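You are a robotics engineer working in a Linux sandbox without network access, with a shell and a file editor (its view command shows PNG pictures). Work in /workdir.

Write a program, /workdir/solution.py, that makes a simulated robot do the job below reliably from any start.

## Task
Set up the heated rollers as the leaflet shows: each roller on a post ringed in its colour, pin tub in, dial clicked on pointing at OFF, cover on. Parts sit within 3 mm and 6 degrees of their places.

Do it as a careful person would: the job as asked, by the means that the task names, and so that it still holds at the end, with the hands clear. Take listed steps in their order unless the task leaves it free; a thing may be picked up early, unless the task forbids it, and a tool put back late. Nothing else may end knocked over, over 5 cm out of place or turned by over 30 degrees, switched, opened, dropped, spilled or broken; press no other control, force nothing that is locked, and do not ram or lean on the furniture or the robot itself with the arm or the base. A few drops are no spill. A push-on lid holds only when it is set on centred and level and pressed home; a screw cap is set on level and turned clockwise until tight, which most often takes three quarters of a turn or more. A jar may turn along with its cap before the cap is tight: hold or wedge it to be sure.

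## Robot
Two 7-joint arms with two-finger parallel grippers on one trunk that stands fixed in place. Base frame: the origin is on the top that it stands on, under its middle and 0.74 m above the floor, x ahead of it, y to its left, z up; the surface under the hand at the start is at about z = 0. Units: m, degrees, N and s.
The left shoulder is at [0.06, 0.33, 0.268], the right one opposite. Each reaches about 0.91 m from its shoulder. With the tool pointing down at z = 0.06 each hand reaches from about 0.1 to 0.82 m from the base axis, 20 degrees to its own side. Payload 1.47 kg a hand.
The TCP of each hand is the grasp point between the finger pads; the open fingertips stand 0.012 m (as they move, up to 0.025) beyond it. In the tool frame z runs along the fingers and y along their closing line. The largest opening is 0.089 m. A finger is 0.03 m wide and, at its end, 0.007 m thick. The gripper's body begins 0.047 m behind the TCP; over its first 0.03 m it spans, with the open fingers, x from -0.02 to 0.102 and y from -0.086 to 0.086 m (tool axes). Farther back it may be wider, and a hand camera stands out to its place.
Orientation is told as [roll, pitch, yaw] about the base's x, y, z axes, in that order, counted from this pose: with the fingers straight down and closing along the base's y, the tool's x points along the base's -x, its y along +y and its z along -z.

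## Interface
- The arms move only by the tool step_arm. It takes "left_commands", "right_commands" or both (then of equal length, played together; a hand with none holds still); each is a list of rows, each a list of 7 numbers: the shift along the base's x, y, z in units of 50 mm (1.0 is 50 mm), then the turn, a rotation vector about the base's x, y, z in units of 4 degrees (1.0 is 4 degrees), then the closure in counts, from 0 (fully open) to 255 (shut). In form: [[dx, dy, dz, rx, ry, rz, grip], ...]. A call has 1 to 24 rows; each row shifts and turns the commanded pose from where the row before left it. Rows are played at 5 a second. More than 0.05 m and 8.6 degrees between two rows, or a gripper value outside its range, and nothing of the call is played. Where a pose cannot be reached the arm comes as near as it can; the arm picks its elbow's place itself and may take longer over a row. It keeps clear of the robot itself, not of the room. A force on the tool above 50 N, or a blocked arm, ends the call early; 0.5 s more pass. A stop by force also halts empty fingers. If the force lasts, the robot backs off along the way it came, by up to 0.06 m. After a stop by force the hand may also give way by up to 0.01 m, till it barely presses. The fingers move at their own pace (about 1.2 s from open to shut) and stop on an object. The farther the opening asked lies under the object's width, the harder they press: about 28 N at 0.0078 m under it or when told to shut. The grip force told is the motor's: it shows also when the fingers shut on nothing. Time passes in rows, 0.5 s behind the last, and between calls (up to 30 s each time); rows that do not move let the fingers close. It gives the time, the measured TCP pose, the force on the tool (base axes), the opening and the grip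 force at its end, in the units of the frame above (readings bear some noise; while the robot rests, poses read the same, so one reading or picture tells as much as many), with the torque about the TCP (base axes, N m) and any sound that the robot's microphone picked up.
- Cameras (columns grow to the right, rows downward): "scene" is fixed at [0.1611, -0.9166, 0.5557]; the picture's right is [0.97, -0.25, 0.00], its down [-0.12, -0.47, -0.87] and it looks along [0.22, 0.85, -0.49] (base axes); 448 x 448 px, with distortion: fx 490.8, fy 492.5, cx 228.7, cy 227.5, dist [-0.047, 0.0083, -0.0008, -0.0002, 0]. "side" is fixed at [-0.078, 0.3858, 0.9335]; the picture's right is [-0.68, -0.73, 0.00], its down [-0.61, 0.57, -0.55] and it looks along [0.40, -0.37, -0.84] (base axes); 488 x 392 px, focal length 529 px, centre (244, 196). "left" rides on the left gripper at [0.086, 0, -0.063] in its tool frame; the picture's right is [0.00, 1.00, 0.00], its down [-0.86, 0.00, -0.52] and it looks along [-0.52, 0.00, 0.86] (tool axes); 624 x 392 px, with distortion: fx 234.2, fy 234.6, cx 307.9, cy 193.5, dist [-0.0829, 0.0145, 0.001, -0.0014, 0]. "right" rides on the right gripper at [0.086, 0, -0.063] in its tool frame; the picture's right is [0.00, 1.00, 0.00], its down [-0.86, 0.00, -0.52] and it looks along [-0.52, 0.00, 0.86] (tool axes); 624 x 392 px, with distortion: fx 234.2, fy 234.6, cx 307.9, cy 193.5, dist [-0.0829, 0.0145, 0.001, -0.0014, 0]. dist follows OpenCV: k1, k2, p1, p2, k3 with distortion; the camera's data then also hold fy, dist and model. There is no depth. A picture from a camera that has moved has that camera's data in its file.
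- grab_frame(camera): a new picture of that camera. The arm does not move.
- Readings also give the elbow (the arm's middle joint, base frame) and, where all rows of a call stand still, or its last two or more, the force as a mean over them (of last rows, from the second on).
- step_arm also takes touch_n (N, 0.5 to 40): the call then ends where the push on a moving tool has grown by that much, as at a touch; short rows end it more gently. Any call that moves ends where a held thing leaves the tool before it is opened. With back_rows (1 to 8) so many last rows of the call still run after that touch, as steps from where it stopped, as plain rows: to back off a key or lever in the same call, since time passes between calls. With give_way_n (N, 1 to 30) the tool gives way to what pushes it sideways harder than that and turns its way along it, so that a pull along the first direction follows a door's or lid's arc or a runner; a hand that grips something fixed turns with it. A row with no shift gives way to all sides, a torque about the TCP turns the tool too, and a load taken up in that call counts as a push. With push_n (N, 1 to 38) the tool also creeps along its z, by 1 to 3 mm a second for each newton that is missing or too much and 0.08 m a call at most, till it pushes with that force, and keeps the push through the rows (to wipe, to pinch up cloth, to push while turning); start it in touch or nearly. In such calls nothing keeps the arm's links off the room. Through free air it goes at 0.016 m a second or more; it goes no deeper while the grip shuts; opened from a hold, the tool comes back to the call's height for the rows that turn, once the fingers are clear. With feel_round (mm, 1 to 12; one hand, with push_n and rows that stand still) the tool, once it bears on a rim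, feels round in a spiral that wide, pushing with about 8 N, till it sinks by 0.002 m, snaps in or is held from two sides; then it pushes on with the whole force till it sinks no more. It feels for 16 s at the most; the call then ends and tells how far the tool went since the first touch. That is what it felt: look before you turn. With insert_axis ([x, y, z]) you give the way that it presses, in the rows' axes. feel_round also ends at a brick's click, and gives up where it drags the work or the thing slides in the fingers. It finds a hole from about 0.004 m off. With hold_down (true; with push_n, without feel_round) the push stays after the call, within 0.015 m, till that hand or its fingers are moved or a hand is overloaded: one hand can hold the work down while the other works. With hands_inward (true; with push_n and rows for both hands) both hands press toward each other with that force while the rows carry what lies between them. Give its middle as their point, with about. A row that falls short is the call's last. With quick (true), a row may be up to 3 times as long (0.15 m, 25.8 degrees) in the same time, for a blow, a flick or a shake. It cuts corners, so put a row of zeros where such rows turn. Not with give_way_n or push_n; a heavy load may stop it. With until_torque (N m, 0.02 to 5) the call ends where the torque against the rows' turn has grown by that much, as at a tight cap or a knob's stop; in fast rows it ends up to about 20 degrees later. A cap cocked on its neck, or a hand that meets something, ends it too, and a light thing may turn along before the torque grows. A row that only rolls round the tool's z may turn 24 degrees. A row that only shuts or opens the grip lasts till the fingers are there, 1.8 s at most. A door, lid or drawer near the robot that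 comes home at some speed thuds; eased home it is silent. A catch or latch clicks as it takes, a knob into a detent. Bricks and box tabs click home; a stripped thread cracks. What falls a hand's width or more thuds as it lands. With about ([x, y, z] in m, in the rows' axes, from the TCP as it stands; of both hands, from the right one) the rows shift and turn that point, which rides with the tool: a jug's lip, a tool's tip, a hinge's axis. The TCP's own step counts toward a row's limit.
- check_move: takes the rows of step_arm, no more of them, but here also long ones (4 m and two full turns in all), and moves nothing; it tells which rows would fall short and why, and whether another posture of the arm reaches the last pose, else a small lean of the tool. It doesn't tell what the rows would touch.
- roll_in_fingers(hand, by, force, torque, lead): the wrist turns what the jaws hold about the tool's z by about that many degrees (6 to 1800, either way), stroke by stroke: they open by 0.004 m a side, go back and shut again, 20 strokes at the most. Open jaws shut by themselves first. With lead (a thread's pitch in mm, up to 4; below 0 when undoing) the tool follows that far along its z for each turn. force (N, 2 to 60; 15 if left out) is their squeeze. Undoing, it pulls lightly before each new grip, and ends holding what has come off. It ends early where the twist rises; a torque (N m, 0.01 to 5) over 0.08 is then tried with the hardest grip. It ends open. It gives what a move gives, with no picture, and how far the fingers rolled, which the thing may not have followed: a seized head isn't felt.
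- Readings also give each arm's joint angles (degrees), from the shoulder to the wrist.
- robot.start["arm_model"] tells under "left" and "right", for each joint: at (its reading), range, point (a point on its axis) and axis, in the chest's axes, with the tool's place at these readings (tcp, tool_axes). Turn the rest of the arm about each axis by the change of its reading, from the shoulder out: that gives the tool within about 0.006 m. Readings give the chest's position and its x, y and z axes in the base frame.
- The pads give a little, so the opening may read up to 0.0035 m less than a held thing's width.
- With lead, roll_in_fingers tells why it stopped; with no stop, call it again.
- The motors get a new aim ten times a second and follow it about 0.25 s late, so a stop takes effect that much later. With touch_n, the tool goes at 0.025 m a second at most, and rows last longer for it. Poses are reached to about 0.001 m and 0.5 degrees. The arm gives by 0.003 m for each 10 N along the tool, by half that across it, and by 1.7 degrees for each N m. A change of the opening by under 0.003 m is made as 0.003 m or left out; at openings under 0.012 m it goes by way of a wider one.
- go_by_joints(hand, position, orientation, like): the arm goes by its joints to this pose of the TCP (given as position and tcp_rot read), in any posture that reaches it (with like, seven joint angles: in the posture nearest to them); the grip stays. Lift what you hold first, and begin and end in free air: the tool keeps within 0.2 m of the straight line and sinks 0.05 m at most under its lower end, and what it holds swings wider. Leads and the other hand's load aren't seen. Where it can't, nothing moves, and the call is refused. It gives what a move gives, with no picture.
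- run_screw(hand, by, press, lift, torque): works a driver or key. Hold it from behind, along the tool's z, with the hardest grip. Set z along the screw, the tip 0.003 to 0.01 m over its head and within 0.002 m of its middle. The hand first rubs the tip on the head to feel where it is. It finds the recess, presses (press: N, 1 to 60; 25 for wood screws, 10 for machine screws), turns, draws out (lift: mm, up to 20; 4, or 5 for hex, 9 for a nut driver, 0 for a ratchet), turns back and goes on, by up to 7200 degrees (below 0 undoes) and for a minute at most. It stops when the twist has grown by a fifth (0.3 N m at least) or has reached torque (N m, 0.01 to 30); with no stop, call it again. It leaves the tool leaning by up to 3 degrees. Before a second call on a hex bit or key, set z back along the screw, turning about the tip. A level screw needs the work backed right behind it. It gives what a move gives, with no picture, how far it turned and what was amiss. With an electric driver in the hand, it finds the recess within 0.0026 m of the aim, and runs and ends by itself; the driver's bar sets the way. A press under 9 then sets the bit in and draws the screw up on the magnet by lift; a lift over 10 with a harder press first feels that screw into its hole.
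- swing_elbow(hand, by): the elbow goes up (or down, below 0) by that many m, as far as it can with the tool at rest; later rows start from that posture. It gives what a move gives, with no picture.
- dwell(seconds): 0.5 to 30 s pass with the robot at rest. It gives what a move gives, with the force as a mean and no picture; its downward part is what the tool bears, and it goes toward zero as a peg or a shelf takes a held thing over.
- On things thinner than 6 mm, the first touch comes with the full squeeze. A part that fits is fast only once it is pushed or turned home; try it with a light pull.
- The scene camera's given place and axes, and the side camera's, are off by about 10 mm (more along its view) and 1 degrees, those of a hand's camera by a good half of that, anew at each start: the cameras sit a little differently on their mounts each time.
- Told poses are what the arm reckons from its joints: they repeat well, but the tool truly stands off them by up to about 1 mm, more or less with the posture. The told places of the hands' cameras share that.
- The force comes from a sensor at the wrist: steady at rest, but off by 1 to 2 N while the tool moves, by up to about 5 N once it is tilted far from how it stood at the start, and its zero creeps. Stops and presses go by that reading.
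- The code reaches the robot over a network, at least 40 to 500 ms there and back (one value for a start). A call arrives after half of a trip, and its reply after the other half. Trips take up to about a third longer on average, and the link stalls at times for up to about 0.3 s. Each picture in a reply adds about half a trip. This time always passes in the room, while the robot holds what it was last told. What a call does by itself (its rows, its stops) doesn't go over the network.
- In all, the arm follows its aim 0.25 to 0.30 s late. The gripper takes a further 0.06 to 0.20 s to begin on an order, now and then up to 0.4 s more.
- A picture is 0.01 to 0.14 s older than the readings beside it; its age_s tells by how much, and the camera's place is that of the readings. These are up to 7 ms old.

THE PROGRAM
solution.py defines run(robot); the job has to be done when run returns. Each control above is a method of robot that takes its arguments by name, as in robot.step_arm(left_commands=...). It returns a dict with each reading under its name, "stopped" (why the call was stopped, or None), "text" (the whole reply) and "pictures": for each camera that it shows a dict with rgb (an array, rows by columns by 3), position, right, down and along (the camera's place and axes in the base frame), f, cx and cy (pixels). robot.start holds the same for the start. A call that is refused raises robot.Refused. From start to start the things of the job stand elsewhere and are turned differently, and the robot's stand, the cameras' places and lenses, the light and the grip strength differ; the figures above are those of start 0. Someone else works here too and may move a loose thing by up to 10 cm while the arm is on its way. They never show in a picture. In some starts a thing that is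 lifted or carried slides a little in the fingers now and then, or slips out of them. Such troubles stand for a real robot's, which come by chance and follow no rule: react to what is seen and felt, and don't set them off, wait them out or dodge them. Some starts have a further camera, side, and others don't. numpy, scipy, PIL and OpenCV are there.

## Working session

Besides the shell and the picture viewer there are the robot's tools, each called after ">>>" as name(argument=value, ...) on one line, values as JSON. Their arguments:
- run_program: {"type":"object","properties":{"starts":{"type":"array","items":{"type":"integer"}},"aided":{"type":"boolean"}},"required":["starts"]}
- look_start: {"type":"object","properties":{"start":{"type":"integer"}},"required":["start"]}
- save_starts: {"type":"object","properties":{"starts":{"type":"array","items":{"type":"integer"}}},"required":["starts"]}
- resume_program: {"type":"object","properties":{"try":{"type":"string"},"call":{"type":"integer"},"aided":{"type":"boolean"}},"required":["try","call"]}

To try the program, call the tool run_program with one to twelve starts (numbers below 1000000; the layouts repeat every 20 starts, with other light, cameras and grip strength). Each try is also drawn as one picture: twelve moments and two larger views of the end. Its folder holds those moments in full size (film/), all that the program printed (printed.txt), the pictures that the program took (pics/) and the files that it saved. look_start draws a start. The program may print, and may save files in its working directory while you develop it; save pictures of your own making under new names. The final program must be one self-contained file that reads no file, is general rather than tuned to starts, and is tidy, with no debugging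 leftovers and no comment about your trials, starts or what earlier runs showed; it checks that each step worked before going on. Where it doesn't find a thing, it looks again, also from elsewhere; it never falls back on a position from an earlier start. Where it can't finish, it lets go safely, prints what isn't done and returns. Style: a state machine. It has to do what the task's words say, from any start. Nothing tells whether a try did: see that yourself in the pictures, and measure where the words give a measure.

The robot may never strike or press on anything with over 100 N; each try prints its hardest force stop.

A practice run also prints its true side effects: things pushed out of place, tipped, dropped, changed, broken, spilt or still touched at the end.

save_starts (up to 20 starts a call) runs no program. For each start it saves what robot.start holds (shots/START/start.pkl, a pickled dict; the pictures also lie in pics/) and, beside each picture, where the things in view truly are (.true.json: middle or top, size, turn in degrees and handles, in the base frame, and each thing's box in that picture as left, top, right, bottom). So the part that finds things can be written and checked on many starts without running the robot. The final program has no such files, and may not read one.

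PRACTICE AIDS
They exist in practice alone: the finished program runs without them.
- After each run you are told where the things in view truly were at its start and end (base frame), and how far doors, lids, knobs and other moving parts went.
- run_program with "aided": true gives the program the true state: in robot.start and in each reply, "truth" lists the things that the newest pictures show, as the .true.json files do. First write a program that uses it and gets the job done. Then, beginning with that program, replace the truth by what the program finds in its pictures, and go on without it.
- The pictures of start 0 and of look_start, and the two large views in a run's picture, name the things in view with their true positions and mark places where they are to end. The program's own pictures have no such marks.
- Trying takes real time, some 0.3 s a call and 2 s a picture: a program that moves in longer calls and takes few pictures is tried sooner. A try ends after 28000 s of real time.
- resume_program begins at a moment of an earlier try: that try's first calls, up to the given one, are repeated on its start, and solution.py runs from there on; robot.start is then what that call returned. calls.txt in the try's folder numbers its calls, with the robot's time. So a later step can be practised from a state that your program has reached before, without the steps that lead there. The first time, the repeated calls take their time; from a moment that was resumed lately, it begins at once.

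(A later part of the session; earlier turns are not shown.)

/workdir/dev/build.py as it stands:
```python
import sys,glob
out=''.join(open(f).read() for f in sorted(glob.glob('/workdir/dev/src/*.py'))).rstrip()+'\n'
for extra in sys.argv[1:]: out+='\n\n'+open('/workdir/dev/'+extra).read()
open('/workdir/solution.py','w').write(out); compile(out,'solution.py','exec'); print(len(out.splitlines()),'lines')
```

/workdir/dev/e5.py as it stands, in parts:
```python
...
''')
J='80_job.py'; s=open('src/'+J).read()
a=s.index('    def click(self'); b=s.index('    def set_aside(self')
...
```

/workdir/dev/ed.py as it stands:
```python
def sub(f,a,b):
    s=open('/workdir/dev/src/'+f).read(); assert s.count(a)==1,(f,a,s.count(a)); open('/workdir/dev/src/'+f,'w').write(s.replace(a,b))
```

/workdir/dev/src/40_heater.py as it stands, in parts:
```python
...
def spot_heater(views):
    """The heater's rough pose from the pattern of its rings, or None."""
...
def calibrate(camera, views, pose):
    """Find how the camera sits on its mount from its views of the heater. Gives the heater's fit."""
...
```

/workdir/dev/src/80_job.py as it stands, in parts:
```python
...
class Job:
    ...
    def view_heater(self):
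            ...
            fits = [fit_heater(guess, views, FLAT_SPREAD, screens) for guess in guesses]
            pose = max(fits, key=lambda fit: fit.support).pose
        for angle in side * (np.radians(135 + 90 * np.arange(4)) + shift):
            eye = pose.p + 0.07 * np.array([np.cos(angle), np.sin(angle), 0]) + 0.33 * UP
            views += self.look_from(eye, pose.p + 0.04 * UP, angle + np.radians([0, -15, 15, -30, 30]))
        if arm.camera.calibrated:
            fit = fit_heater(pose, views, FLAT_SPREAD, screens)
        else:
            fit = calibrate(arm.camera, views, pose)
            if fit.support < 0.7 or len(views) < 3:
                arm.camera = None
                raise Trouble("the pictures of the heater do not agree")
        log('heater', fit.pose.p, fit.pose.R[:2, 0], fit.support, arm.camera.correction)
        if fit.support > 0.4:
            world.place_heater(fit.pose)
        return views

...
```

```bash
cd /workdir/dev && python - <<'E'
from ed import sub
sub('80_job.py','fit = calibrate(arm.camera, views, pose)','fit = calibrate(arm.camera, views, spot_heater(views) or pose)')
E
python build.py debug.py; W=170 ./lg 023_start308 535 700 'LOOK\|seated' | head -90
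```

```text
2340 lines
[537]   go_b r 0  [0.206, 0.1785, 0.2241] [15.0, -0.1, -0.4] F [-0.4, 0.0, -1.1] w 0.0415 [26, 3, 47, 120, 3, 44, -109]  {'like_off': 5.8}
[539]   step r 5  [0.1841, 0.1789, 0.083] [15.0, 0.0, -0.5] F [-0.8, 0.0, -1.1] w 0.0415   
[540] refit sup 0.95 [60] [-2.0652  0.3678 -0.0055] [-0.     -0.0014  0.2506] ev 0.7
[540] STATE grasp s081
[541]   step r 1  [0.1814, 0.1796, 0.0828] [15.0, 0.0, 0.1] F [-0.8, -0.4, -1.2] w 0.0415   
[544]   step r 13 {'touch_n': 4} [0.1817, 0.1925, 0.0349] [15.0, 0.1, -0.4] F [-0.7, -0.4, -0.9] w 0.0415   
[546]   step r 1  [0.1817, 0.1925, 0.0346] [15.0, 0.1, -0.4] F [-0.6, -0.5, -0.7] w 0.0304   
[546] STATE carry s082
[547]   step r 5  [0.1816, 0.1791, 0.0827] [15.0, 0.0, -0.4] F [-0.9, -0.4, -1.5] w 0.0  stopped in row 5 (right hand): the held thing left the tool
[547] TROUBLE the right hand did not arrive (stopped in row 5 (right hand): the held thing left the tool
[547] STATE recover s083
[550]   step r 1  [0.1816, 0.179, 0.0825] [15.0, 0.0, -0.4] F [-0.6, -0.2, -1.2] w 0.0415   
[551]   step r 5  [0.1815, 0.1653, 0.1306] [15.0, 0.1, -0.4] F [-0.7, -0.5, -1.5] w 0.0415   
[552]   step r 2  [0.1914, 0.167, 0.1855] [15.0, 0.0, -0.3] F [-0.5, -0.4, -1.2] w 0.0415   
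[552] STATE survey s084
[555]   go_b r 0  [0.3848, -0.0129, 0.3584] [0.1, 36.6, -10.1] F [-0.2, -2.1, -1.3] w 0.0415 [28, 17, 3, 76, 24, 114, -134]  {'like_off': 2.8}
[560]   go_b r 0  [0.3329, -0.2083, 0.242] [7.2, 19.4, -5.4] F [-0.4, -1.4, -0.8] w 0.0415 [47, -25, -29, 135, 3, 81, -153]  {'like_off': 0.9}
[563]   go_b r 0  [0.3516, -0.1652, 0.2421] [-7.2, 19.1, -40.3] F [-0.4, -1.4, -1.0] w 0.0415 [21, -14, 0, 128, 13, 82, -124]  {'like_off': 0.7}
[566]   go_b r 0  [0.356, -0.199, 0.2426] [-7.2, 19.4, -130.5] F [-0.5, 0.1, -1.7] w 0.0415 [14, -40, 0, 153, 20, 57, -47]  {'like_off': 0.6}
[570]   go_b r 0  [0.3223, -0.2041, 0.242] [-7.5, 19.4, 139.7] F [0.2, 0.3, 0.2] w 0.0415 [35, -49, 2, 158, -18, 60, 83]  {'like_off': 2.1}
[571] heater [ 0.3377 -0.1852 -0.0001] [ 0.0378 -0.9993] 0.9642184557438794 [-0.0023 -0.0016  0.0053 -0.0022 -0.0018 -0.0001]
[574]   go_b r 0  [0.4322, -0.4161, 0.3182] [2.5, 14.1, 150.8] F [0.1, -0.2, 0.2] w 0.0415 [-9, -29, 0, 133, -8, 64, 23]  {'like_off': 0.2}
[576]   go_b r 0  [0.2884, -0.5353, 0.3243] [-4.9, 9.1, 89.1] F [0.2, -0.6, 0.0] w 0.0415 [-39, -42, 0, 139, -4, 74, 52]  {'like_off': 0.1}
[580]   go_b r 0  [0.2274, -0.3017, 0.3126] [-14.7, 19.9, 25.1] F [0.7, -1.5, 0.4] w 0.0415 [-20, -57, 30, 140, 3, 103, 148]  {'like_off': 1.1}
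[584]   go_b r 0  [0.334, -0.2031, 0.319] [17.8, 15.7, -145.1] F [0.0, 0.4, 0.2] w 0.0415 [39, -50, 0, 147, -20, 69, 11]  {'like_off': 0.9}
[588]   go_b r 0  [0.3299, -0.5498, 0.3599] [0.0, 0.0, 89.8] F [0.0, -0.5, -0.6] w 0.0415 [-39, -25, 0, 119, 0, 86, 51]  {'like_off': 0.6}
[590]   go_b l 0  [0.448, 0.4005, 0.3153] [-11.2, 17.1, -123.4] F [-0.7, 1.3, -1.4] w 0.0348 [0, -17, 2, 122, -20, 76, 64]  {'like_off': 1.8}
[591]   step l 1  [0.4479, 0.4011, 0.3157] [-11.1, 17.1, -123.2] F [-0.8, 1.1, -1.2] w 0.0348   
[593]   go_b l 0  [0.2884, 0.5358, 0.3248] [5.1, 9.2, -89.3] F [-0.4, 0.5, -0.3] w 0.0348 [-39, -42, 0, 139, -4, 73, 52]  {'like_off': 0.3}
[596]   go_b l 0  [0.2275, 0.3016, 0.3131] [14.9, 20.3, -24.8] F [-1.1, 1.9, -1.6] w 0.0348 [-20, -57, 31, 140, 3, 103, 148]  {'like_off': 1.0}
[601]   go_b l 0  [0.3339, 0.2029, 0.3188] [-17.6, 15.6, 144.9] F [0.8, 0.1, -0.1] w 0.0348 [36, -50, 1, 147, -19, 68, 9]  {'like_off': 1.5}
[602] FOUND [('purp', [0.226, 0.194, 0.016], 90, False), ('pin ', [0.239, -0.475, 0.008], 0, np.True_), ('dial', [0.241, -0.555, 0.008], 0, np.True_), ('cove', [0.398, -0
[602] STATE choose s085
[602] STATE examine s086
[621]   go_b l 0  [0.3812, 0.1927, 0.1934] [-0.4, -20.4, -179.9] F [-1.3, 0.8, 0.4] w 0.0348 [19, -5, 0, 127, 6, 78, 17]  {'like_off': 0.4}
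[621] examine [ 0.57 -0.57] [np.float64(0.85), np.float64(0.73)]
[621] STATE choose s087
[621] STATE choose_harder s088
[625]   go_b l 0  [0.3302, 0.5498, 0.3593] [0.1, 0.0, 179.9] F [-0.4, 0.6, 0.5] w 0.0348 [-37, -25, -2, 119, 0, 86, -39]  {'like_off': 2.0}
[625] PLAN purple roller [0.2276 0.1933 0.016 ] tilt 90 right phi 90 cost 9.5 (array([0.424, 0.18 , 0.024]), 90)  [  20.    2.   53.  121.    4.   44. -109.]
[625] STATE approach s089
[647]   step r 1  [0.3299, -0.5498, 0.3598] [0.1, 0.1, 90.0] F [0.1, -0.5, -0.4] w 0.0415   
[650]   go_b r 0  [0.4873, -0.1949, 0.2835] [5.8, 3.4, -134.5] F [-0.2, -0.6, 0.0] w 0.0415 [-6, -11, 24, 120, 1, 64, -29]  {'like_off': 2.7}
[653]   go_b r 0  [0.2023, 0.1753, 0.2246] [15.0, -0.1, -0.3] F [-0.8, -0.4, -1.0] w 0.0415 [26, 2, 47, 121, 4, 44, -109]  {'like_off': 6.2}
[655]   step r 5  [0.1848, 0.1762, 0.0825] [15.1, -0.1, -0.4] F [-0.5, -0.1, -1.0] w 0.0415   
[656] refit sup 0.95 [60] [-1.9942  0.5855 -0.0056] [-0.     -0.0016  0.3402] ev 0.7
[656] STATE grasp s090
[657]   step r 1  [0.1814, 0.1765, 0.0836] [15.1, -0.1, -0.4] F [-0.8, -0.2, -1.1] w 0.0415   
[660]   step r 13 {'touch_n': 4} [0.1829, 0.189, 0.0337] [15.0, 0.2, 0.3] F [-1.0, -0.6, -0.9] w 0.0415   
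[662]   step r 1  [0.1834, 0.1889, 0.0337] [15.0, 0.2, 0.4] F [-1.2, -0.4, -0.9] w 0.0304   
[662] STATE carry s091
[663]   step r 5  [0.1836, 0.1758, 0.0817] [14.9, 0.2, 0.4] F [-0.5, -0.2, -1.6] w 0.0304   
[665]   step r 5  [0.2022, 0.176, 0.2247] [14.9, 0.2, 0.4] F [-0.5, -0.2, -1.2] w 0.0304   
[668]   go_b r 0  [0.38, 0.1795, 0.2251] [0.2, 0.0, 0.1] F [-0.6, -0.3, -0.4] w 0.0304 [57, 26, 1, 83, 0, 71, -122]  {'like_off': 1.0}
[668] STATE set_aside s092
[669]   step r 5  [0.3803, 0.1805, 0.0926] [-0.4, 0.0, 0.1] F [0.0, -0.5, 0.0] w 0.0  stopped in row 5 (right hand): the held thing left the tool
[669] TROUBLE the right hand did not arrive (stopped in row 5 (right hand): the held thing left the tool
[669] STATE recover s093
[672]   step r 1  [0.3803, 0.1805, 0.0928] [-0.4, 0.0, 0.1] F [-0.1, -0.5, -0.2] w 0.042   
[674]   step r 5  [0.3801, 0.1809, 0.1425] [-0.4, 0.0, 0.1] F [-0.2, -0.6, -0.2] w 0.042   
[675]   step r 2  [0.3803, 0.1809, 0.1781] [-0.4, 0.0, 0.1] F [-0.3, -0.6, -0.3] w 0.042   
[675] STATE survey s094
[676]   go_b r 0  [0.4002, -0.0, 0.3577] [-3.2, 38.4, -12.2] F [0.0, -2.6, -1.2] w 0.042 [28, 26, 4, 65, 24, 118, -130]  {'like_off': 4.4}
[682]   go_b r 0  [0.3282, -0.1959, 0.2439] [3.6, 18.0, -15.0] F [-0.6, -1.3, -0.8] w 0.042 [17, -23, 0, 136, 13, 81, -151]  {'like_off': 0.3}
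[684]   go_b r 0  [0.3584, -0.1726, 0.2429] [-7.3, 19.1, -63.1] F [-0.4, -1.1, -1.1] w 0.042 [16, -18, 0, 133, 18, 77, -108]  {'like_off': 0.2}
[688]   go_b r 0  [0.3498, -0.2058, 0.2428] [-7.5, 19.2, -153.3] F [-0.3, 0.5, -0.8] w 0.042 [17, -47, 0, 159, 14, 52, -18]  {'like_off': 0.3}
[692]   go_b r 0  [0.3159, -0.1972, 0.2427] [-7.5, 19.1, 116.5] F [0.5, 0.1, 0.4] w 0.042 [44, -41, -2, 152, -23, 69, 114]  {'like_off': 1.8}
[693] heater [ 0.3377 -0.1852 -0.0001] [ 0.0378 -0.9993] 0.9422348484848485 [-0.0023 -0.0016  0.0053 -0.0022 -0.0018 -0.0001]
[695]   go_b r 0  [0.4347, -0.176, 0.3135] [13.3, 19.2, 154.6] F [0.7, -0.3, 0.8] w 0.042 [37, -14, -1, 120, -24, 78, 69]  {'like_off': 1.3}
[699]   go_b r 0  [0.362, -0.3991, 0.3243] [3.9, 8.8, 90.5] F [0.0, -0.7, 0.2] w 0.042 [-7, -31, 1, 130, -9, 84, 85]  {'like_off': 1.2}
```

View /workdir/runs/023_start308/film.png

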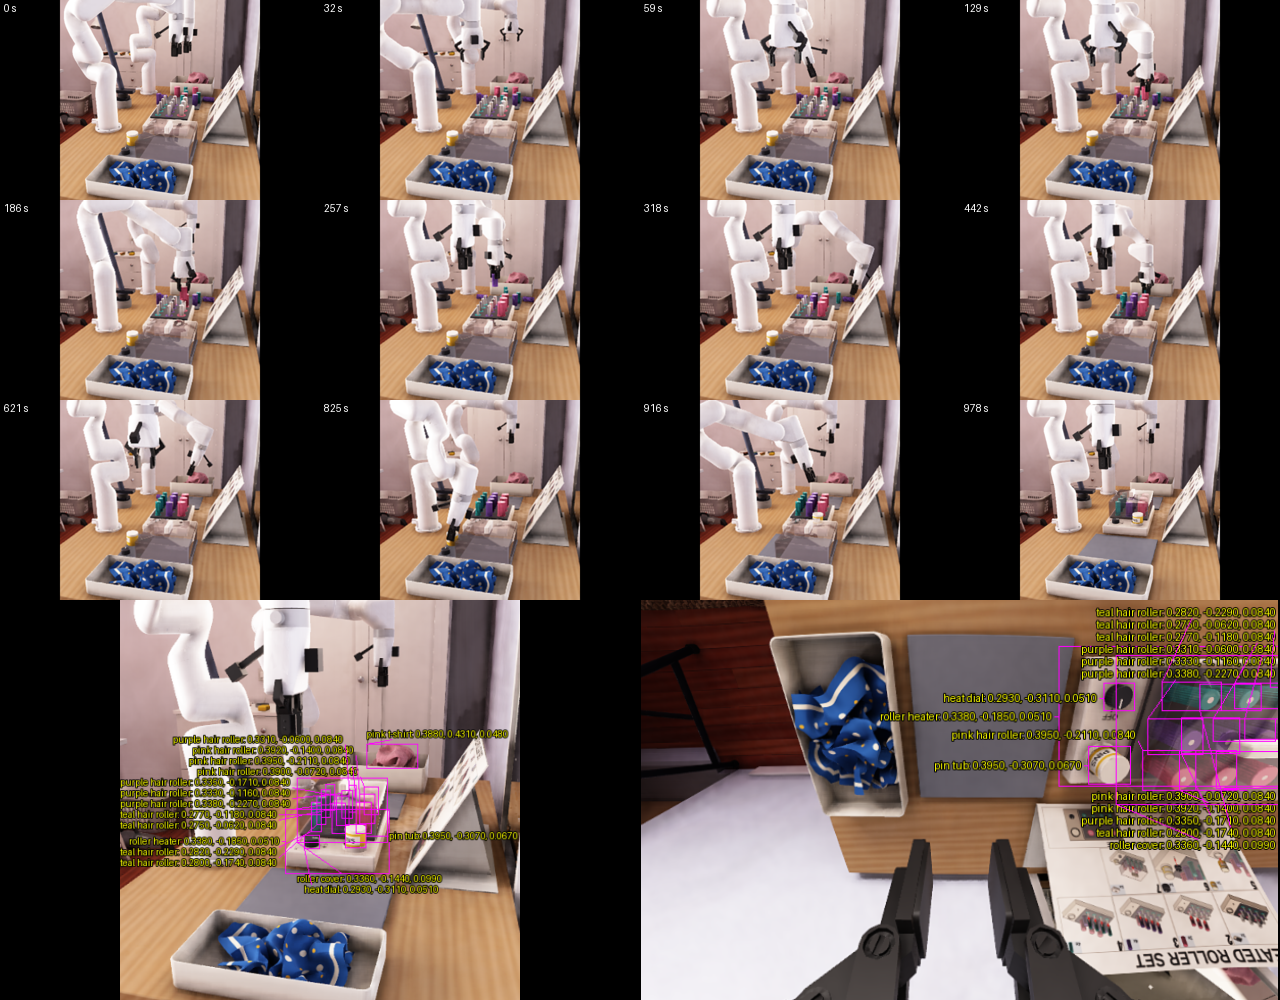

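>>> run_program(starts=[400,401,413,415,417,418,402,408,405,407,416,406], aided=true)

```text
start 400: the program did not end by itself; ended at 96 s after 57 calls; force stops 0; side effects: none; picture: runs/024_start400/film.png
truly, at the start (base frame, m): roller heater middle [0.275, -0.077, 0.051], turned -144.0 degrees; pink hair roller middle [0.422, 0.35, 0.042], turned -90.0 degrees; pink hair roller middle [0.314, 0.216, 0.042], turned 170.0 degrees; pink hair roller middle [0.291, 0.361, 0.042], turned 159.0 degrees; purple hair roller middle [0.443, 0.276, 0.042], turned 28.0 degrees; purple hair roller middle [0.487, 0.172, 0.035], turned 5.0 degrees; purple hair roller middle [0.234, 0.287, 0.042], turned -10.0 degrees; purple hair roller middle [0.233, 0.161, 0.042], turned 18.0 degrees; teal hair roller middle [0.403, 0.189, 0.042], turned -146.0 degrees; teal hair roller middle [0.351, 0.324, 0.042], turned -173.0 degrees; teal hair roller middle [0.34, 0.152, 0.042], turned -90.0 degrees; teal hair roller middle [0.34, 0.284, 0.042], turned -90.0 degrees; pin tub middle [0.245, -0.331, 0.033], turned -90.0 degrees; roller cover middle [0.399, -0.401, 0.065], turned -90.0 degrees; heat dial middle [0.271, -0.436, 0.017], turned -87.0 degrees; pink t-shirt middle [0.388, 0.531, 0.048], its own corners (two of the hem, then the upper outer ends) [[0.379, 0.625, 0.008], [0.407, 0.521, 0.006], [0.259, 0.612, 0.016], [0.447, 0.6, 0.005]], the middle of its top edge [0.355, 0.421, 0.008], 12% lying open
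truly, at the end (base frame, m): roller heater middle [0.275, -0.077, 0.051], turned -144.0 degrees; pink hair roller middle [0.422, 0.35, 0.042], turned -90.0 degrees; pink hair roller middle [0.314, 0.216, 0.042], turned 170.0 degrees; pink hair roller middle [0.291, 0.361, 0.042], turned 159.0 degrees; purple hair roller middle [0.443, 0.276, 0.042], turned 28.0 degrees; purple hair roller middle [0.487, 0.172, 0.035], turned 5.0 degrees; purple hair roller middle [0.234, 0.287, 0.042], turned -10.0 degrees; purple hair roller middle [0.233, 0.161, 0.042], turned 18.0 degrees; teal hair roller middle [0.403, 0.189, 0.042], turned -146.0 degrees; teal hair roller middle [0.351, 0.324, 0.042], turned -173.0 degrees; teal hair roller middle [0.34, 0.152, 0.042], turned -90.0 degrees; teal hair roller middle [0.34, 0.284, 0.042], turned -90.0 degrees; pin tub middle [0.245, -0.331, 0.033], turned -90.0 degrees; roller cover middle [0.399, -0.401, 0.065], turned -90.0 degrees; heat dial middle [0.271, -0.436, 0.017], turned -87.0 degrees; roller board middle [0.34, 0.251, 0.004], turned -90.0 degrees

start 401: the simulator could not run this start; take another

start 413: the program did not end by itself; ended at 92 s after 58 calls; force stops 0; side effects: none; picture: runs/024_start413/film.png
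truly, at the start (base frame, m): roller heater middle [0.282, -0.067, 0.051], turned 3.0 degrees; pink hair roller middle [0.392, 0.363, 0.042], turned 148.0 degrees; pink hair roller middle [0.34, 0.218, 0.042], turned -90.0 degrees; pink hair roller middle [0.238, 0.365, 0.042], turned -143.0 degrees; purple hair roller middle [0.407, 0.282, 0.042], turned 95.0 degrees; purple hair roller middle [0.451, 0.161, 0.042], turned 108.0 degrees; purple hair roller middle [0.258, 0.284, 0.042], turned -90.0 degrees; purple hair roller middle [0.151, 0.143, 0.034], turned -30.0 degrees; teal hair roller middle [0.498, 0.227, 0.012], turned 93.0 degrees; teal hair roller middle [0.315, 0.369, 0.042], turned -122.0 degrees; teal hair roller middle [0.375, 0.169, 0.042], turned -91.0 degrees; teal hair roller middle [0.317, 0.288, 0.042], turned -91.0 degrees; pin tub middle [0.236, -0.363, 0.033], turned 171.0 degrees; roller cover middle [0.399, -0.401, 0.065], turned -90.0 degrees; heat dial middle [0.272, -0.456, 0.017], turned -8.0 degrees; roller set leaflet middle [0.613, -0.084, 0.133], turned -91.0 degrees
truly, at the end (base frame, m): roller heater middle [0.282, -0.067, 0.051], turned 3.0 degrees; pink hair roller middle [0.392, 0.363, 0.042], turned 148.0 degrees; pink hair roller middle [0.34, 0.218, 0.042], turned -90.0 degrees; pink hair roller middle [0.238, 0.365, 0.042], turned -143.0 degrees; purple hair roller middle [0.407, 0.282, 0.042], turned 95.0 degrees; purple hair roller middle [0.451, 0.161, 0.042], turned 108.0 degrees; purple hair roller middle [0.258, 0.284, 0.042], turned -90.0 degrees; purple hair roller middle [0.151, 0.143, 0.034], turned -30.0 degrees; teal hair roller middle [0.498, 0.227, 0.012], turned 93.0 degrees; teal hair roller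 middle [0.315, 0.369, 0.042], turned -122.0 degrees; teal hair roller middle [0.375, 0.169, 0.042], turned -91.0 degrees; teal hair roller middle [0.317, 0.288, 0.042], turned -91.0 degrees; pin tub middle [0.236, -0.363, 0.033], turned 171.0 degrees; roller cover middle [0.399, -0.401, 0.065], turned -90.0 degrees; heat dial middle [0.272, -0.456, 0.017], turned -8.0 degrees; roller board middle [0.34, 0.251, 0.004], turned -90.0 degrees

start 415: the simulator could not run this start; take another

start 417: the program did not end by itself; ended at 94 s after 57 calls; force stops 0; side effects: none; picture: runs/024_start417/film.png
truly, at the start (base frame, m): roller heater middle [0.285, 0.018, 0.051], turned -96.0 degrees; pink hair roller middle [0.422, 0.45, 0.042], turned -90.0 degrees; pink hair roller middle [0.315, 0.316, 0.042], turned 2.0 degrees; pink hair roller middle [0.258, 0.45, 0.042], turned -90.0 degrees; purple hair roller middle [0.422, 0.384, 0.042], turned -90.0 degrees; purple hair roller middle [0.402, 0.229, 0.042], turned 85.0 degrees; purple hair roller middle [0.258, 0.384, 0.042], turned -90.0 degrees; purple hair roller middle [0.227, 0.298, 0.042], turned 34.0 degrees; teal hair roller middle [0.444, 0.322, 0.042], turned -61.0 degrees; teal hair roller middle [0.366, 0.438, 0.042], turned 129.0 degrees; teal hair roller middle [0.34, 0.252, 0.042], turned -90.0 degrees; teal hair roller middle [0.311, 0.388, 0.042], turned -60.0 degrees; pin tub middle [0.245, -0.231, 0.033], turned -90.0 degrees; roller cover middle [0.399, -0.301, 0.065], turned -90.0 degrees; heat dial middle [0.248, -0.382, 0.017], turned 153.0 degrees; pink t-shirt middle [0.388, 0.631, 0.048], its own corners (two of the hem, then the upper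 outer ends) [[0.38, 0.725, 0.008], [0.407, 0.621, 0.006], [0.259, 0.711, 0.016], [0.448, 0.7, 0.005]], the middle of its top edge [0.356, 0.52, 0.008], 12% lying open
truly, at the end (base frame, m): roller heater middle [0.285, 0.018, 0.051], turned -96.0 degrees; pink hair roller middle [0.422, 0.45, 0.042], turned -90.0 degrees; pink hair roller middle [0.315, 0.316, 0.042], turned 2.0 degrees; pink hair roller middle [0.258, 0.45, 0.042], turned -90.0 degrees; purple hair roller middle [0.422, 0.384, 0.042], turned -90.0 degrees; purple hair roller middle [0.402, 0.229, 0.042], turned 85.0 degrees; purple hair roller middle [0.258, 0.384, 0.042], turned -90.0 degrees; purple hair roller middle [0.227, 0.298, 0.042], turned 34.0 degrees; teal hair roller middle [0.444, 0.322, 0.042], turned -61.0 degrees; teal hair roller middle [0.366, 0.438, 0.042], turned 129.0 degrees; teal hair roller middle [0.34, 0.252, 0.042], turned -90.0 degrees; teal hair roller middle [0.311, 0.388, 0.042], turned -60.0 degrees; pin tub middle [0.245, -0.231, 0.033], turned -90.0 degrees; roller cover middle [0.399, -0.301, 0.065], turned -90.0 degrees; heat dial middle [0.248, -0.382, 0.017], turned 153.0 degrees; roller set leaflet middle [0.589, 0.068, 0.133], turned -87.0 degrees

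start 418: the simulator could not run this start; take another

start 402: the program ran to its end; ended at 1756 s after 899 calls; force stops 0; side effects: none; picture: runs/024_start402/film.png
truly, at the start (base frame, m): roller heater middle [0.283, -0.063, 0.051], turned 167.0 degrees; pink hair roller middle [0.422, 0.35, 0.042], turned -90.0 degrees; pink hair roller middle [0.358, 0.191, 0.042], turned 14.0 degrees; pink hair roller middle [0.187, 0.397, 0.019], turned 72.0 degrees; purple hair roller middle [0.437, 0.283, 0.042], turned -134.0 degrees; purple hair roller middle [0.422, 0.152, 0.042], turned -90.0 degrees; purple hair roller middle [0.294, 0.329, 0.042], turned -150.0 degrees; purple hair roller middle [0.184, 0.145, 0.016], turned -89.0 degrees; teal hair roller middle [0.422, 0.218, 0.042], turned -90.0 degrees; teal hair roller middle [0.319, 0.389, 0.04], turned -92.0 degrees; teal hair roller middle [0.371, 0.138, 0.042], turned 27.0 degrees; teal hair roller middle [0.325, 0.262, 0.042], turned -50.0 degrees; pin tub middle [0.233, -0.279, 0.033], turned -97.0 degrees; roller cover middle [0.392, -0.394, 0.065], turned -91.0 degrees; heat dial middle [0.258, -0.42, 0.017], turned 53.0 degrees; pink t-shirt middle [0.388, 0.531, 0.048], its own corners (two of the hem, then the upper outer ends) [[0.379, 0.625, 0.008], [0.407, 0.521, 0.006], [0.259, 0.612, 0.016], [0.447, 0.6, 0.005]], the middle of its top edge [0.355, 0.421, 0.008], 12% lying open
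truly, at the end (base frame, m): roller heater middle [0.283, -0.063, 0.051], turned 167.0 degrees; pink hair roller middle [0.311, -0.127, 0.084], turned 150.0 degrees; pink hair roller middle [0.38, -0.143, 0.084], turned 24.0 degrees; pink hair roller middle [0.242, -0.111, 0.084], turned -53.0 degrees; purple hair roller middle [0.406, -0.089, 0.084], turned 150.0 degrees; purple hair roller middle [0.297, -0.065, 0.084], turned -102.0 degrees; purple hair roller middle [0.351, -0.077, 0.084], turned 158.0 degrees; purple hair roller middle [0.243, -0.052, 0.084], turned -12.0 degrees; teal hair roller middle [0.419, -0.035, 0.084], turned -136.0 degrees; teal hair roller middle [0.255, 0.003, 0.084], turned 59.0 degrees; teal hair roller middle [0.309, -0.01, 0.084], turned -9.0 degrees; teal hair roller middle [0.364, -0.022, 0.084], turned -116.0 degrees; pin tub middle [0.149, -0.086, 0.067], turned -8.0 degrees; roller cover middle [0.323, -0.073, 0.099], turned -13.0 degrees; heat dial middle [0.173, 0.014, 0.051], turned 167.0 degrees; pink t-shirt middle [0.388, 0.533, 0.048], its own corners (two of the hem, then the upper outer ends) [[0.38, 0.627, 0.008], [0.408, 0.523, 0.006], [0.259, 0.613, 0.016], [0.448, 0.602, 0.005]], the middle of its top edge [0.357, 0.422, 0.008], 12% lying open
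grasp: the fingers met something on their way to the pink roller
grasp: the fingers met something on their way to the pink roller
choose_harder: no pink roller can be reached
grasp: the fingers met something on their way to the pink roller
grasp: the fingers met something on their way to the pink roller
choose_harder: no pink roller can be reached
The heated rollers are set up.

start 408: the program ran to its end; ended at 2134 s after 1027 calls; force stops 0; side effects: none; picture: runs/024_start408/film.png
truly, at the start (base frame, m): roller heater middle [0.338, -0.185, 0.051], turned -88.0 degrees; pink hair roller middle [0.403, 0.257, 0.042], turned 5.0 degrees; pink hair roller middle [0.358, 0.102, 0.042], turned 1.0 degrees; pink hair roller middle [0.283, 0.251, 0.042], turned 75.0 degrees; purple hair roller middle [0.496, 0.199, 0.016], turned -100.0 degrees; purple hair roller middle [0.424, 0.085, 0.042], turned -128.0 degrees; purple hair roller middle [0.191, 0.197, 0.016], turned 90.0 degrees; purple hair roller middle [0.2, 0.089, 0.034], turned -175.0 degrees; teal hair roller middle [0.438, 0.135, 0.042], turned 5.0 degrees; teal hair roller middle [0.34, 0.25, 0.042], turned -90.0 degrees; teal hair roller middle [0.354, 0.053, 0.042], turned 144.0 degrees; teal hair roller middle [0.356, 0.173, 0.042], turned -36.0 degrees; pin tub middle [0.24, -0.476, 0.033], turned -78.0 degrees; roller cover middle [0.399, -0.501, 0.065], turned -90.0 degrees; heat dial middle [0.241, -0.557, 0.017], turned 18.0 degrees; roller set leaflet middle [0.61, -0.175, 0.133], turned -90.0 degrees
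truly, at the end (base frame, m): roller heater middle [0.338, -0.185, 0.051], turned -88.0 degrees; pink hair roller middle [0.39, -0.071, 0.084], turned -45.0 degrees; pink hair roller middle [0.358, 0.102, 0.042], turned 1.0 degrees; pink hair roller middle [0.393, -0.141, 0.084], turned 11.0 degrees; purple hair roller middle [0.338, -0.228, 0.084], turned 8.0 degrees; purple hair roller middle [0.333, -0.116, 0.084], turned -135.0 degrees; purple hair roller middle [0.336, -0.171, 0.084], turned 27.0 degrees; purple hair roller middle [0.331, -0.059, 0.084], turned -129.0 degrees; teal hair roller middle [0.28, -0.173, 0.084], turned 0.0 degrees; teal hair roller middle [0.278, -0.117, 0.084], turned -94.0 degrees; teal hair roller middle [0.282, -0.23, 0.084], turned 164.0 degrees; teal hair roller middle [0.275, -0.061, 0.084], turned -39.0 degrees; pin tub middle [0.24, -0.476, 0.033], turned -78.0 degrees; roller cover middle [0.399, -0.501, 0.065], turned -90.0 degrees; heat dial middle [0.241, -0.557, 0.017], turned 18.0 degrees; pink t-shirt middle [0.388, 0.431, 0.048], its own corners (two of the hem, then the upper outer ends) [[0.38, 0.525, 0.008], [0.407, 0.421, 0.006], [0.259, 0.511, 0.016], [0.448, 0.5, 0.005]], the middle of its top edge [0.355, 0.32, 0.008], 12% lying open
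approach: the left arm finds no way aside
approach: the purple roller is no longer where it was
choose_harder: no pink roller is to be seen
choose_harder: no pink roller is to be seen
choose_harder: no pink roller is to be seen
choose_harder: no pink roller is to be seen
choose_harder: no pink roller is to be seen
choose_harder: no pink roller is to be seen
choose_harder: no pink roller is to be seen
choose_harder: no pink roller is to be seen
choose_harder: no pink roller is to be seen
choose_harder: no pink roller is to be seen
approach: the pink roller is no longer where it was
Not done: pink roller, pin tub, dial, cover

start 405: the simulator could not run this start; take another

start 407: the simulator could not run this start; take another

start 416: the simulator could not run this start; take another

start 406: the simulator could not run this start; take another
```

```bash
cd /workdir/runs; ls -d 024*; for s in 400 413 417; do echo == $s; ls 024_start$s | tr '\n' ' ' | cut -c1-400; echo; cat 024_start$s/printed.txt | tail -5; tail -4 024_start$s/log.txt | cut -c1-200; tail -3 024_start$s/calls.txt | cut -c1-200; done; free -m; df -h /workdir /tmp | cat; du -sh /workdir/runs
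```

```text
024_start400
024_start401
024_start402
024_start405
024_start406
024_start407
024_start408
024_start413
024_start415
024_start416
024_start417
024_start418
== 400
calls.txt film film.png log.txt pics printed.txt s001.pkl s002.pkl solution.py t001.pkl t002.pkl t003.pkl t004.pkl t005.pkl t006.pkl t007.pkl t008.pkl t009.pkl t010.pkl t011.pkl t012.pkl t013.pkl t014.pkl t015.pkl t016.pkl t017.pkl t018.pkl w001.pkl w002.pkl w003.pkl w004.pkl w005.pkl w006.pkl w007.pkl w008.pkl w009.pkl w010.pkl w011.pkl w012.pkl w013.pkl w014.pkl w015.pkl w016.pkl w017.pkl w018.p

[95] seated? teal roller sup 0.11 [35 27 35 36 34 35 34 35 34 36 36 34 35 36 34 34 34 35] False [ 0.2116 -0.9898 -7.3694] [   0.0064    0.0057 -168.4324]
[95] seated? teal roller sup 0.14 [35 35 38 35 35 34  0 35 34 35 42 35 35 36 22 16  7 34] False [-3.0711 -0.1498 -4.6139] [ -0.0133  -0.0038 140.089 ]
[95] seated? teal roller sup 0.09 [35 35 38 34 35 35  0 35 34 35 37 36 34 35  4  0  0 34] False [ 0.7655 -0.3957 -5.7135] [ -0.0008   0.0088 -62.0184]
[95] seated? pin tub sup 0.12 [12 10 13 13 12 13  7 10 13  0 13 12 13 11  0  0  0  0] False [ 2.517   1.2521 -0.0618] [ 0.0015  0.0074 84.8093]
55 94.1 s go_by_joints
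56 95.2 s step_arm
57 95.5 s grab_frame
== 413
calls.txt film film.png log.txt pics printed.txt s001.pkl s002.pkl solution.py t001.pkl t002.pkl t003.pkl t004.pkl t005.pkl t006.pkl t007.pkl t008.pkl t009.pkl t010.pkl t011.pkl t012.pkl t013.pkl t014.pkl t015.pkl t016.pkl t017.pkl t018.pkl w001.pkl w002.pkl w003.pkl w004.pkl w005.pkl w006.pkl w007.pkl w008.pkl w009.pkl w010.pkl w011.pkl w012.pkl w013.pkl w014.pkl w015.pkl w016.pkl w017.pkl w018.p

[92] seated? teal roller sup 0.15 [35 40 35 35 35 35  0 36 34 25 35 45 35 35  0  0  0 35] False [1.5743 0.3059 0.79  ] [ 0.0061 -0.0052 92.9037]
[92] seated? teal roller sup 0.14 [35 37 35 35 36 34 34 36 35 35 35 36 36 35  0  1  0 10] False [-0.7129 -0.2452 -0.0842] [  -0.0059   -0.0048 -108.6261]
[92] seated? teal roller sup 0.15 [35 35 35 35 34 34 35 35 35 35 35 35 36 35  0  0  0  0] False [1.0212 1.4033 2.015 ] [  -0.0059   -0.0011 -165.7583]
[92] seated? pin tub sup 0.12 [11 13 12 11 12  2 14 13 13 11 12 13 12 11  7 13 14 13] False [ 1.4316 -2.2967 -2.0643] [  -0.0021    0.0035 -123.9769]
56 90.8 s go_by_joints
57 91.7 s step_arm
58 91.9 s grab_frame
== 417
calls.txt film film.png log.txt pics printed.txt s001.pkl s002.pkl solution.py t001.pkl t002.pkl t003.pkl t004.pkl t005.pkl t006.pkl t007.pkl t008.pkl t009.pkl t010.pkl t011.pkl t012.pkl t013.pkl t014.pkl t015.pkl t016.pkl t017.pkl t018.pkl w001.pkl w002.pkl w003.pkl w004.pkl w005.pkl w006.pkl w007.pkl w008.pkl w009.pkl w010.pkl w011.pkl w012.pkl w013.pkl w014.pkl w015.pkl w016.pkl w017.pkl w018.p

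[94] seated? teal roller sup 0.16 [34 35 40 35 35  0  0  0 34 35 39 35 35 35 34 10 36 35] False [ 0.7828 -3.8339  0.6897] [ -0.0058  -0.0159 152.4056]
[94] seated? teal roller sup 0.12 [35 36 38 35 35  0  0  2 35 35 38 36 35 35 34  0 35 34] False [-0.3139  2.9805 -2.507 ] [ -0.0063   0.0027 -34.3231]
[94] seated? teal roller sup 0.17 [35 41 36 35 35  2  0 35 35 35 36 41 35 35  6  0  4 34] False [ 3.3802 -2.6302  1.2899] [  -0.0088    0.0239 -126.712 ]
[94] seated? pin tub sup 0.11 [10 12  9 12 11 14 14 12 12 13 13 12 11 12 12 13  4  6] False [-0.7063  1.7028  2.1298] [ -0.0054   0.0046 110.8847]
55 87.9 s go_by_joints
56 93.5 s step_arm
57 93.8 s grab_frame
               total        used        free      shared  buff/cache   available
Mem:            3984         377        3237          13         604        3606
Swap:              0           0           0
Filesystem      Size  Used Avail Use% Mounted on
/dev/vda        252G  6.7G   75G   9% /
/dev/vda        252G  6.7G   75G   9% /
4.9G	/workdir/runs
```

```bash
cd /workdir/runs; grep -h 'END\|TROUBLE\|SLIDE\|SHUN\|REFUSED\|FOUND\|PLAN' 024_start408/log.txt | cut -c1-330 | head -60
```

```text
[91] FOUND [('pink', [0.402, 0.257, 0.008], 0, np.True_), ('pink', [0.282, 0.251, 0.008], 0, np.True_), ('purp', [0.225, 0.197, 0.016], 90, np.False_), ('purp', [0.199, 0.089, -0.0], 0, np.True_), ('purp', [0.423, 0.084, 0.008], 0, np.True_), ('purp', [0.462, 0.205, 0.016], 90, np.False_), ('teal', [0.437, 0.134, 0.008], 0, np.T
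[91] PLAN pink roller [0.4022 0.2566 0.008 ] tilt 0 left phi 0 cost 0.4 seat  [ 12. -23.  -0. 140.   0.  63. -56.]
[160] PLAN pink roller [0.282  0.2506 0.0079] tilt 0 right phi 0 cost 0.7 seat  [ 69.  31.   0.  75.  -0.  74. 108.]
[209] PLAN purple roller [ 0.1992  0.0886 -0.0001] tilt 0 left phi 0 cost 1.1 seat  [  60.  -39.   -0.  151.    0.   68. -146.]
[235] TRUEHOLD purp before [ 0.5  0.2 10. ] after [-0.1 -0.7 -0.1] tilt true 1 before 0 after 2 SLIDE
[257] PLAN purple roller [0.4231 0.0843 0.0079] tilt 0 left phi 0 cost 0.4 seat  [  34.   -6.   -0.  124.    0.   62. -107.]
[308] PLAN purple roller [0.46   0.2053 0.016 ] tilt 90 left phi 75 cost 4.4 seat  [16. 15. -0. 97.  1. 83.  5.]
[312] SHUN
[312] PLAN teal roller [0.4375 0.1344 0.0078] tilt 0 left phi 0 cost 0.7 seat  [  27.   -8.    0.  126.   -0.   62. -146.]
[318] SHUN
[318] PLAN teal roller [0.4375 0.1344 0.0078] tilt 0 left phi 0 cost 0.7 seat  [  27.   -8.    0.  126.   -0.   62. -116.]
[324] SHUN
[324] PLAN teal roller [0.4375 0.1344 0.0078] tilt 0 left phi 0 cost 0.7 seat  [ 27.  -8.   0. 126.  -0.  62. -26.]
[329] SHUN
[329] PLAN teal roller [0.4375 0.1344 0.0078] tilt 0 left phi 0 cost 0.7 seat  [ 27.  -8.   0. 126.  -0.  62. -86.]
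[334] SHUN
[334] PLAN teal roller [0.4375 0.1344 0.0078] tilt 0 left phi 0 cost 0.7 seat  [ 27.  -8.   0. 126.  -0.  62. -56.]
[340] SHUN
[340] PLAN teal roller [0.4375 0.1344 0.0078] tilt 0 left phi 0 cost 0.8 seat  [ 27.  -8.   0. 126.  -0.  62.   4.]
[345] SHUN
[345] PLAN teal roller [0.4375 0.1344 0.0078] tilt 0 left phi 0 cost 0.8 seat  [ 27.  -8.   0. 126.  -0.  62.  34.]
[350] SHUN
[350] PLAN teal roller [0.4375 0.1344 0.0078] tilt 0 left phi 0 cost 0.9 seat  [ 27.  -8.   0. 126.  -0.  62.  64.]
[356] SHUN
[356] PLAN teal roller [0.4375 0.1344 0.0078] tilt 0 left phi 0 cost 0.9 seat  [ 27.  -8.   0. 126.  -0.  62.  94.]
[361] SHUN
[361] PLAN teal roller [0.4375 0.1344 0.0078] tilt 0 left phi 0 cost 1.0 seat  [ 27.  -8.   0. 126.  -0.  62. 124.]
[366] SHUN
[366] PLAN teal roller [0.4375 0.1344 0.0078] tilt 0 left phi 0 cost 1.0 seat  [ 27.  -8.   0. 126.  -0.  62. 154.]
[372] SHUN
[372] PLAN teal roller [0.4375 0.1344 0.0078] tilt 0 left phi 0 cost 1.4 seat  [ 93. -18. -61. 126. -17.  64. -42.]
[379] SHUN
[379] PLAN teal roller [0.4375 0.1344 0.0078] tilt 0 left phi 0 cost 1.4 seat  [ 93. -18. -61. 126. -17.  64. -72.]
[387] SHUN
[387] PLAN teal roller [0.4375 0.1344 0.0078] tilt 0 left phi 0 cost 1.4 seat  [  93.  -18.  -61.  126.  -17.   64. -102.]
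[394] SHUN
[394] PLAN teal roller [0.4375 0.1344 0.0078] tilt 0 left phi 0 cost 1.4 seat  [ 93. -18. -61. 126. -17.  64. -12.]
[402] SHUN
[402] PLAN teal roller [0.4375 0.1344 0.0078] tilt 0 left phi 0 cost 1.5 seat  [ 93. -18. -61. 126. -17.  64.  18.]
[409] SHUN
[409] PLAN teal roller [0.4375 0.1344 0.0078] tilt 0 left phi 0 cost 1.5 seat  [-39. -18.  61. 126.  17.  64.   5.]
[416] SHUN
[416] PLAN teal roller [0.4375 0.1344 0.0078] tilt 0 left phi 0 cost 1.5 seat  [-39. -18.  61. 126.  17.  64.  35.]
[424] SHUN
[424] PLAN teal roller [0.4375 0.1344 0.0078] tilt 0 left phi 0 cost 1.5 seat  [-39. -18.  61. 126.  17.  64. -25.]
[432] SHUN
[432] PLAN teal roller [0.4375 0.1344 0.0078] tilt 0 left phi 0 cost 1.5 seat  [-39. -18.  61. 126.  17.  64. -55.]
[439] SHUN
[439] PLAN teal roller [0.4375 0.1344 0.0078] tilt 0 left phi 0 cost 1.5 seat  [-39. -18.  61. 126.  17.  64. -85.]
[447] SHUN
[447] PLAN teal roller [0.4375 0.1344 0.0078] tilt 0 left phi 0 cost 1.5 seat  [ -39.  -18.   61.  126.   17.   64. -115.]
[454] SHUN
[454] PLAN teal roller [0.4375 0.1344 0.0078] tilt 0 left phi 0 cost 1.5 seat  [ -39.  -18.   61.  126.   17.   64. -145.]
[462] SHUN
[462] PLAN teal roller [0.4375 0.1344 0.0078] tilt 0 left phi 0 cost 1.5 seat  [ 93. -18. -61. 126. -17.  64.  48.]
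[469] SHUN
[469] PLAN teal roller [0.4375 0.1344 0.0078] tilt 0 left phi 0 cost 1.6 seat  [-39. -18.  61. 126.  17.  64.  65.]
[477] SHUN
[477] PLAN teal roller [0.4375 0.1344 0.0078] tilt 0 left phi 0 cost 1.6 seat  [ 93. -18. -61. 126. -17.  64.  78.]
[484] SHUN
```

```bash
cd /workdir/dev; W=200 ./lg 024_start408 257 320 'seated' | head -70; grep -h 'END\|TROUBLE\|REFUSED' ../runs/024_start408/log.txt | cut -c1-200; grep -c SHUN ../runs/024_start408/log.txt
```

```text
[257] LOOK 31 left look
[257] STATE choose s026
[257] PLAN purple roller [0.4231 0.0843 0.0079] tilt 0 left phi 0 cost 0.4 seat  [  34.   -6.   -0.  124.    0.   62. -107.]
[257] STATE approach s027
[261]   go_b l 0  [0.4227, 0.0834, 0.2252] [-0.1, 0.2, 38.9] F [0.9, 0.0, -0.4] w 0.0424 [39, -6, -5, 124, 0, 62, -107]  {'like_off': 5.1}
[264]   step l 4  [0.4237, 0.0851, 0.1283] [0.2, -0.2, 38.9] F [0.7, 0.2, -0.5] w 0.0424   
[265] LOOK 32 left look
[265] refit sup 0.97 [60] [0.0588 0.9561 0.0677] [ 0.0156 -0.0126  0.0004] ev 1.5
[265] STATE grasp s028
[266]   step l 1  [0.4236, 0.0844, 0.1283] [0.0, 0.2, 39.0] F [0.8, 0.1, -0.4] w 0.0424   
[269]   step l 13 {'touch_n': 4} [0.4232, 0.0861, 0.0771] [0.0, 0.2, 38.9] F [0.7, 0.0, 0.0] w 0.0424   
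[271]   step l 1  [0.4233, 0.086, 0.0774] [0.0, 0.2, 38.9] F [0.8, -0.2, 0.3] w 0.0316   
[271] STATE carry s029
[273]   step l 5  [0.4227, 0.0865, 0.1271] [0.0, 0.2, 38.9] F [1.3, 0.2, -0.6] w 0.0316   
[274]   step l 4  [0.4234, 0.0863, 0.2253] [0.0, 0.2, 38.9] F [1.2, 0.0, -0.5] w 0.0316   
[276]   go_b l 0  [0.3315, -0.1165, 0.2246] [-0.1, 0.1, 32.3] F [1.1, 0.1, -0.3] w 0.0316 [56, 10, 3, 105, 0, 65, -89]  {'like_off': 2.6}
[276] STATE align s030
[278]   step l 2  [0.3329, -0.1135, 0.1991] [-0.1, 0.1, 32.3] F [1.0, 0.2, -0.2] w 0.0316   
[278] LOOK 33 left look
[278] hold [48] [57] [ 1.   0.5 -0.6] [ 0.6  0.4 -0. ]
[278] TRUEHOLD purp before [-0.  -0.4 -0.4] after [-0.3 -1.5  0.3] tilt true 0 before 0 after 1 
[278] heater sup 0.96 [280] [-0.1495 -0.1266  0.5597] [-0.0178  0.0215  0.0378]
[280]   step l 2  [0.3315, -0.1167, 0.1793] [-0.1, -0.8, 31.8] F [0.3, -0.3, -0.3] w 0.0316   
[281] LOOK 34 left look
[281] hold [50] [57] [-0.2  0.1 -0.3] [ 0.1  0.1 -0. ]
[281] TRUEHOLD purp before [-0.6 -1.  -0.2] after [-0.9 -0.9  0.1] tilt true 1 before 0 after 0 
[281] heater sup 0.97 [270] [0.1263 0.1218 0.5744] [-0.0253  0.0202 -0.0361]
[283]   step l 1  [0.3326, -0.1153, 0.1766] [0.2, -1.1, 32.4] F [0.9, -0.3, -0.4] w 0.0316   
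[283] STATE insert s031
[286]   step l 11 {'touch_n': 12} [0.3322, -0.1169, 0.1612] [0.3, -1.2, 32.4] F [1.3, 0.6, -0.1] w 0.0316   
[290]   step l 15 {'touch_n': 8} [0.333, -0.116, 0.1194] [0.1, -0.7, 32.4] F [0.5, 1.0, 3.2] w 0.0316   
[290]   step l 1  [0.333, -0.1159, 0.1194] [0.0, -0.7, 32.4] F [0.9, -0.2, 0.5] w 0.0316   
[290] height 0.0003080125334224276
[290] STATE release s032
[292]   step l 1  [0.333, -0.1159, 0.1193] [0.0, -0.7, 32.4] F [1.0, -0.5, 0.1] w 0.0416   
[293]   step l 5  [0.333, -0.1152, 0.1696] [0.0, -0.7, 32.4] F [1.2, 0.2, -0.3] w 0.0416   
[294]   step l 1  [0.3324, -0.1159, 0.1778] [0.0, -0.7, 32.4] F [0.9, 0.1, -0.5] w 0.0416   
[295] LOOK 35 left look
[295] STATE choose s033
[295] STATE examine s034
[298]   go_b l 0  [0.3028, 0.2139, 0.1884] [23.7, -15.0, -36.7] F [0.5, -0.3, -0.1] w 0.0416 [45, -53, -1, 170, -32, 56, -153]  {'like_off': 1.0}
[299] LOOK 36 left look
[299] examine [ 0.58 -0.58] [np.float64(0.96), np.float64(0.83)]
[299] STATE choose s035
[299] STATE examine s036
[305]   go_b l 0  [0.0132, 0.145, 0.1841] [20.0, -6.9, -78.1] F [0.6, 0.0, -0.2] w 0.0416 [125, -52, 2, 165, -17, 79, -126]  {'like_off': 1.1}
[307]   go_b l 0  [-0.0311, 0.245, 0.1492] [59.4, 18.9, -91.2] F [0.2, -0.7, -0.6] w 0.0416 [127, -6, 32, 149, -9, 96, -121]  {'like_off': 1.8}
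[308] LOOK 37 left look
[308] examine [ 0.55 -0.55] [np.float64(0.97), np.float64(0.96)]
[308] STATE choose s037
[308] PLAN purple roller [0.46   0.2053 0.016 ] tilt 90 left phi 75 cost 4.4 seat  [16. 15. -0. 97.  1. 83.  5.]
[308] STATE approach s038
[312] SHUN
[312] STATE choose s039
[312] PLAN teal roller [0.4375 0.1344 0.0078] tilt 0 left phi 0 cost 0.7 seat  [  27.   -8.    0.  126.   -0.   62. -146.]
[312] STATE approach s040
[318]   step l 1  [-0.0309, 0.2448, 0.1492] [59.3, 18.9, -91.6] F [0.3, -0.5, -0.6] w 0.0348   
[318] SHUN
[318] STATE choose s041
[318] PLAN teal roller [0.4375 0.1344 0.0078] tilt 0 left phi 0 cost 0.7 seat  [  27.   -8.    0.  126.   -0.   62. -116.]
[318] STATE approach s042
[524] TROUBLE the left arm finds no way aside
[904] TROUBLE the purple roller is no longer where it was
[1148] TROUBLE no pink roller is to be seen
[1212] TROUBLE no pink roller is to be seen
[1293] TROUBLE no pink roller is to be seen
[1376] TROUBLE no pink roller is to be seen
[1459] TROUBLE no pink roller is to be seen
[1539] TROUBLE no pink roller is to be seen
[1620] TROUBLE no pink roller is to be seen
[1710] TROUBLE no pink roller is to be seen
[1800] TROUBLE no pink roller is to be seen
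[1888] TROUBLE no pink roller is to be seen
[2032] TROUBLE the pink roller is no longer where it was
[2132] END pink 0.7/0/0 | pink 0.9/0/0 | BAD pink 69.3/0/0 | purp 0.3/0/0 | purp 1.4/0/0 | purp 0.7/0/0 | purp 1.5/0/0 | teal 0.2/0/0 | teal 0.7/0/0 | teal 0.6/0/0 | teal 1.3/0/0 | BAD pin  232.4/0/0 
32
```

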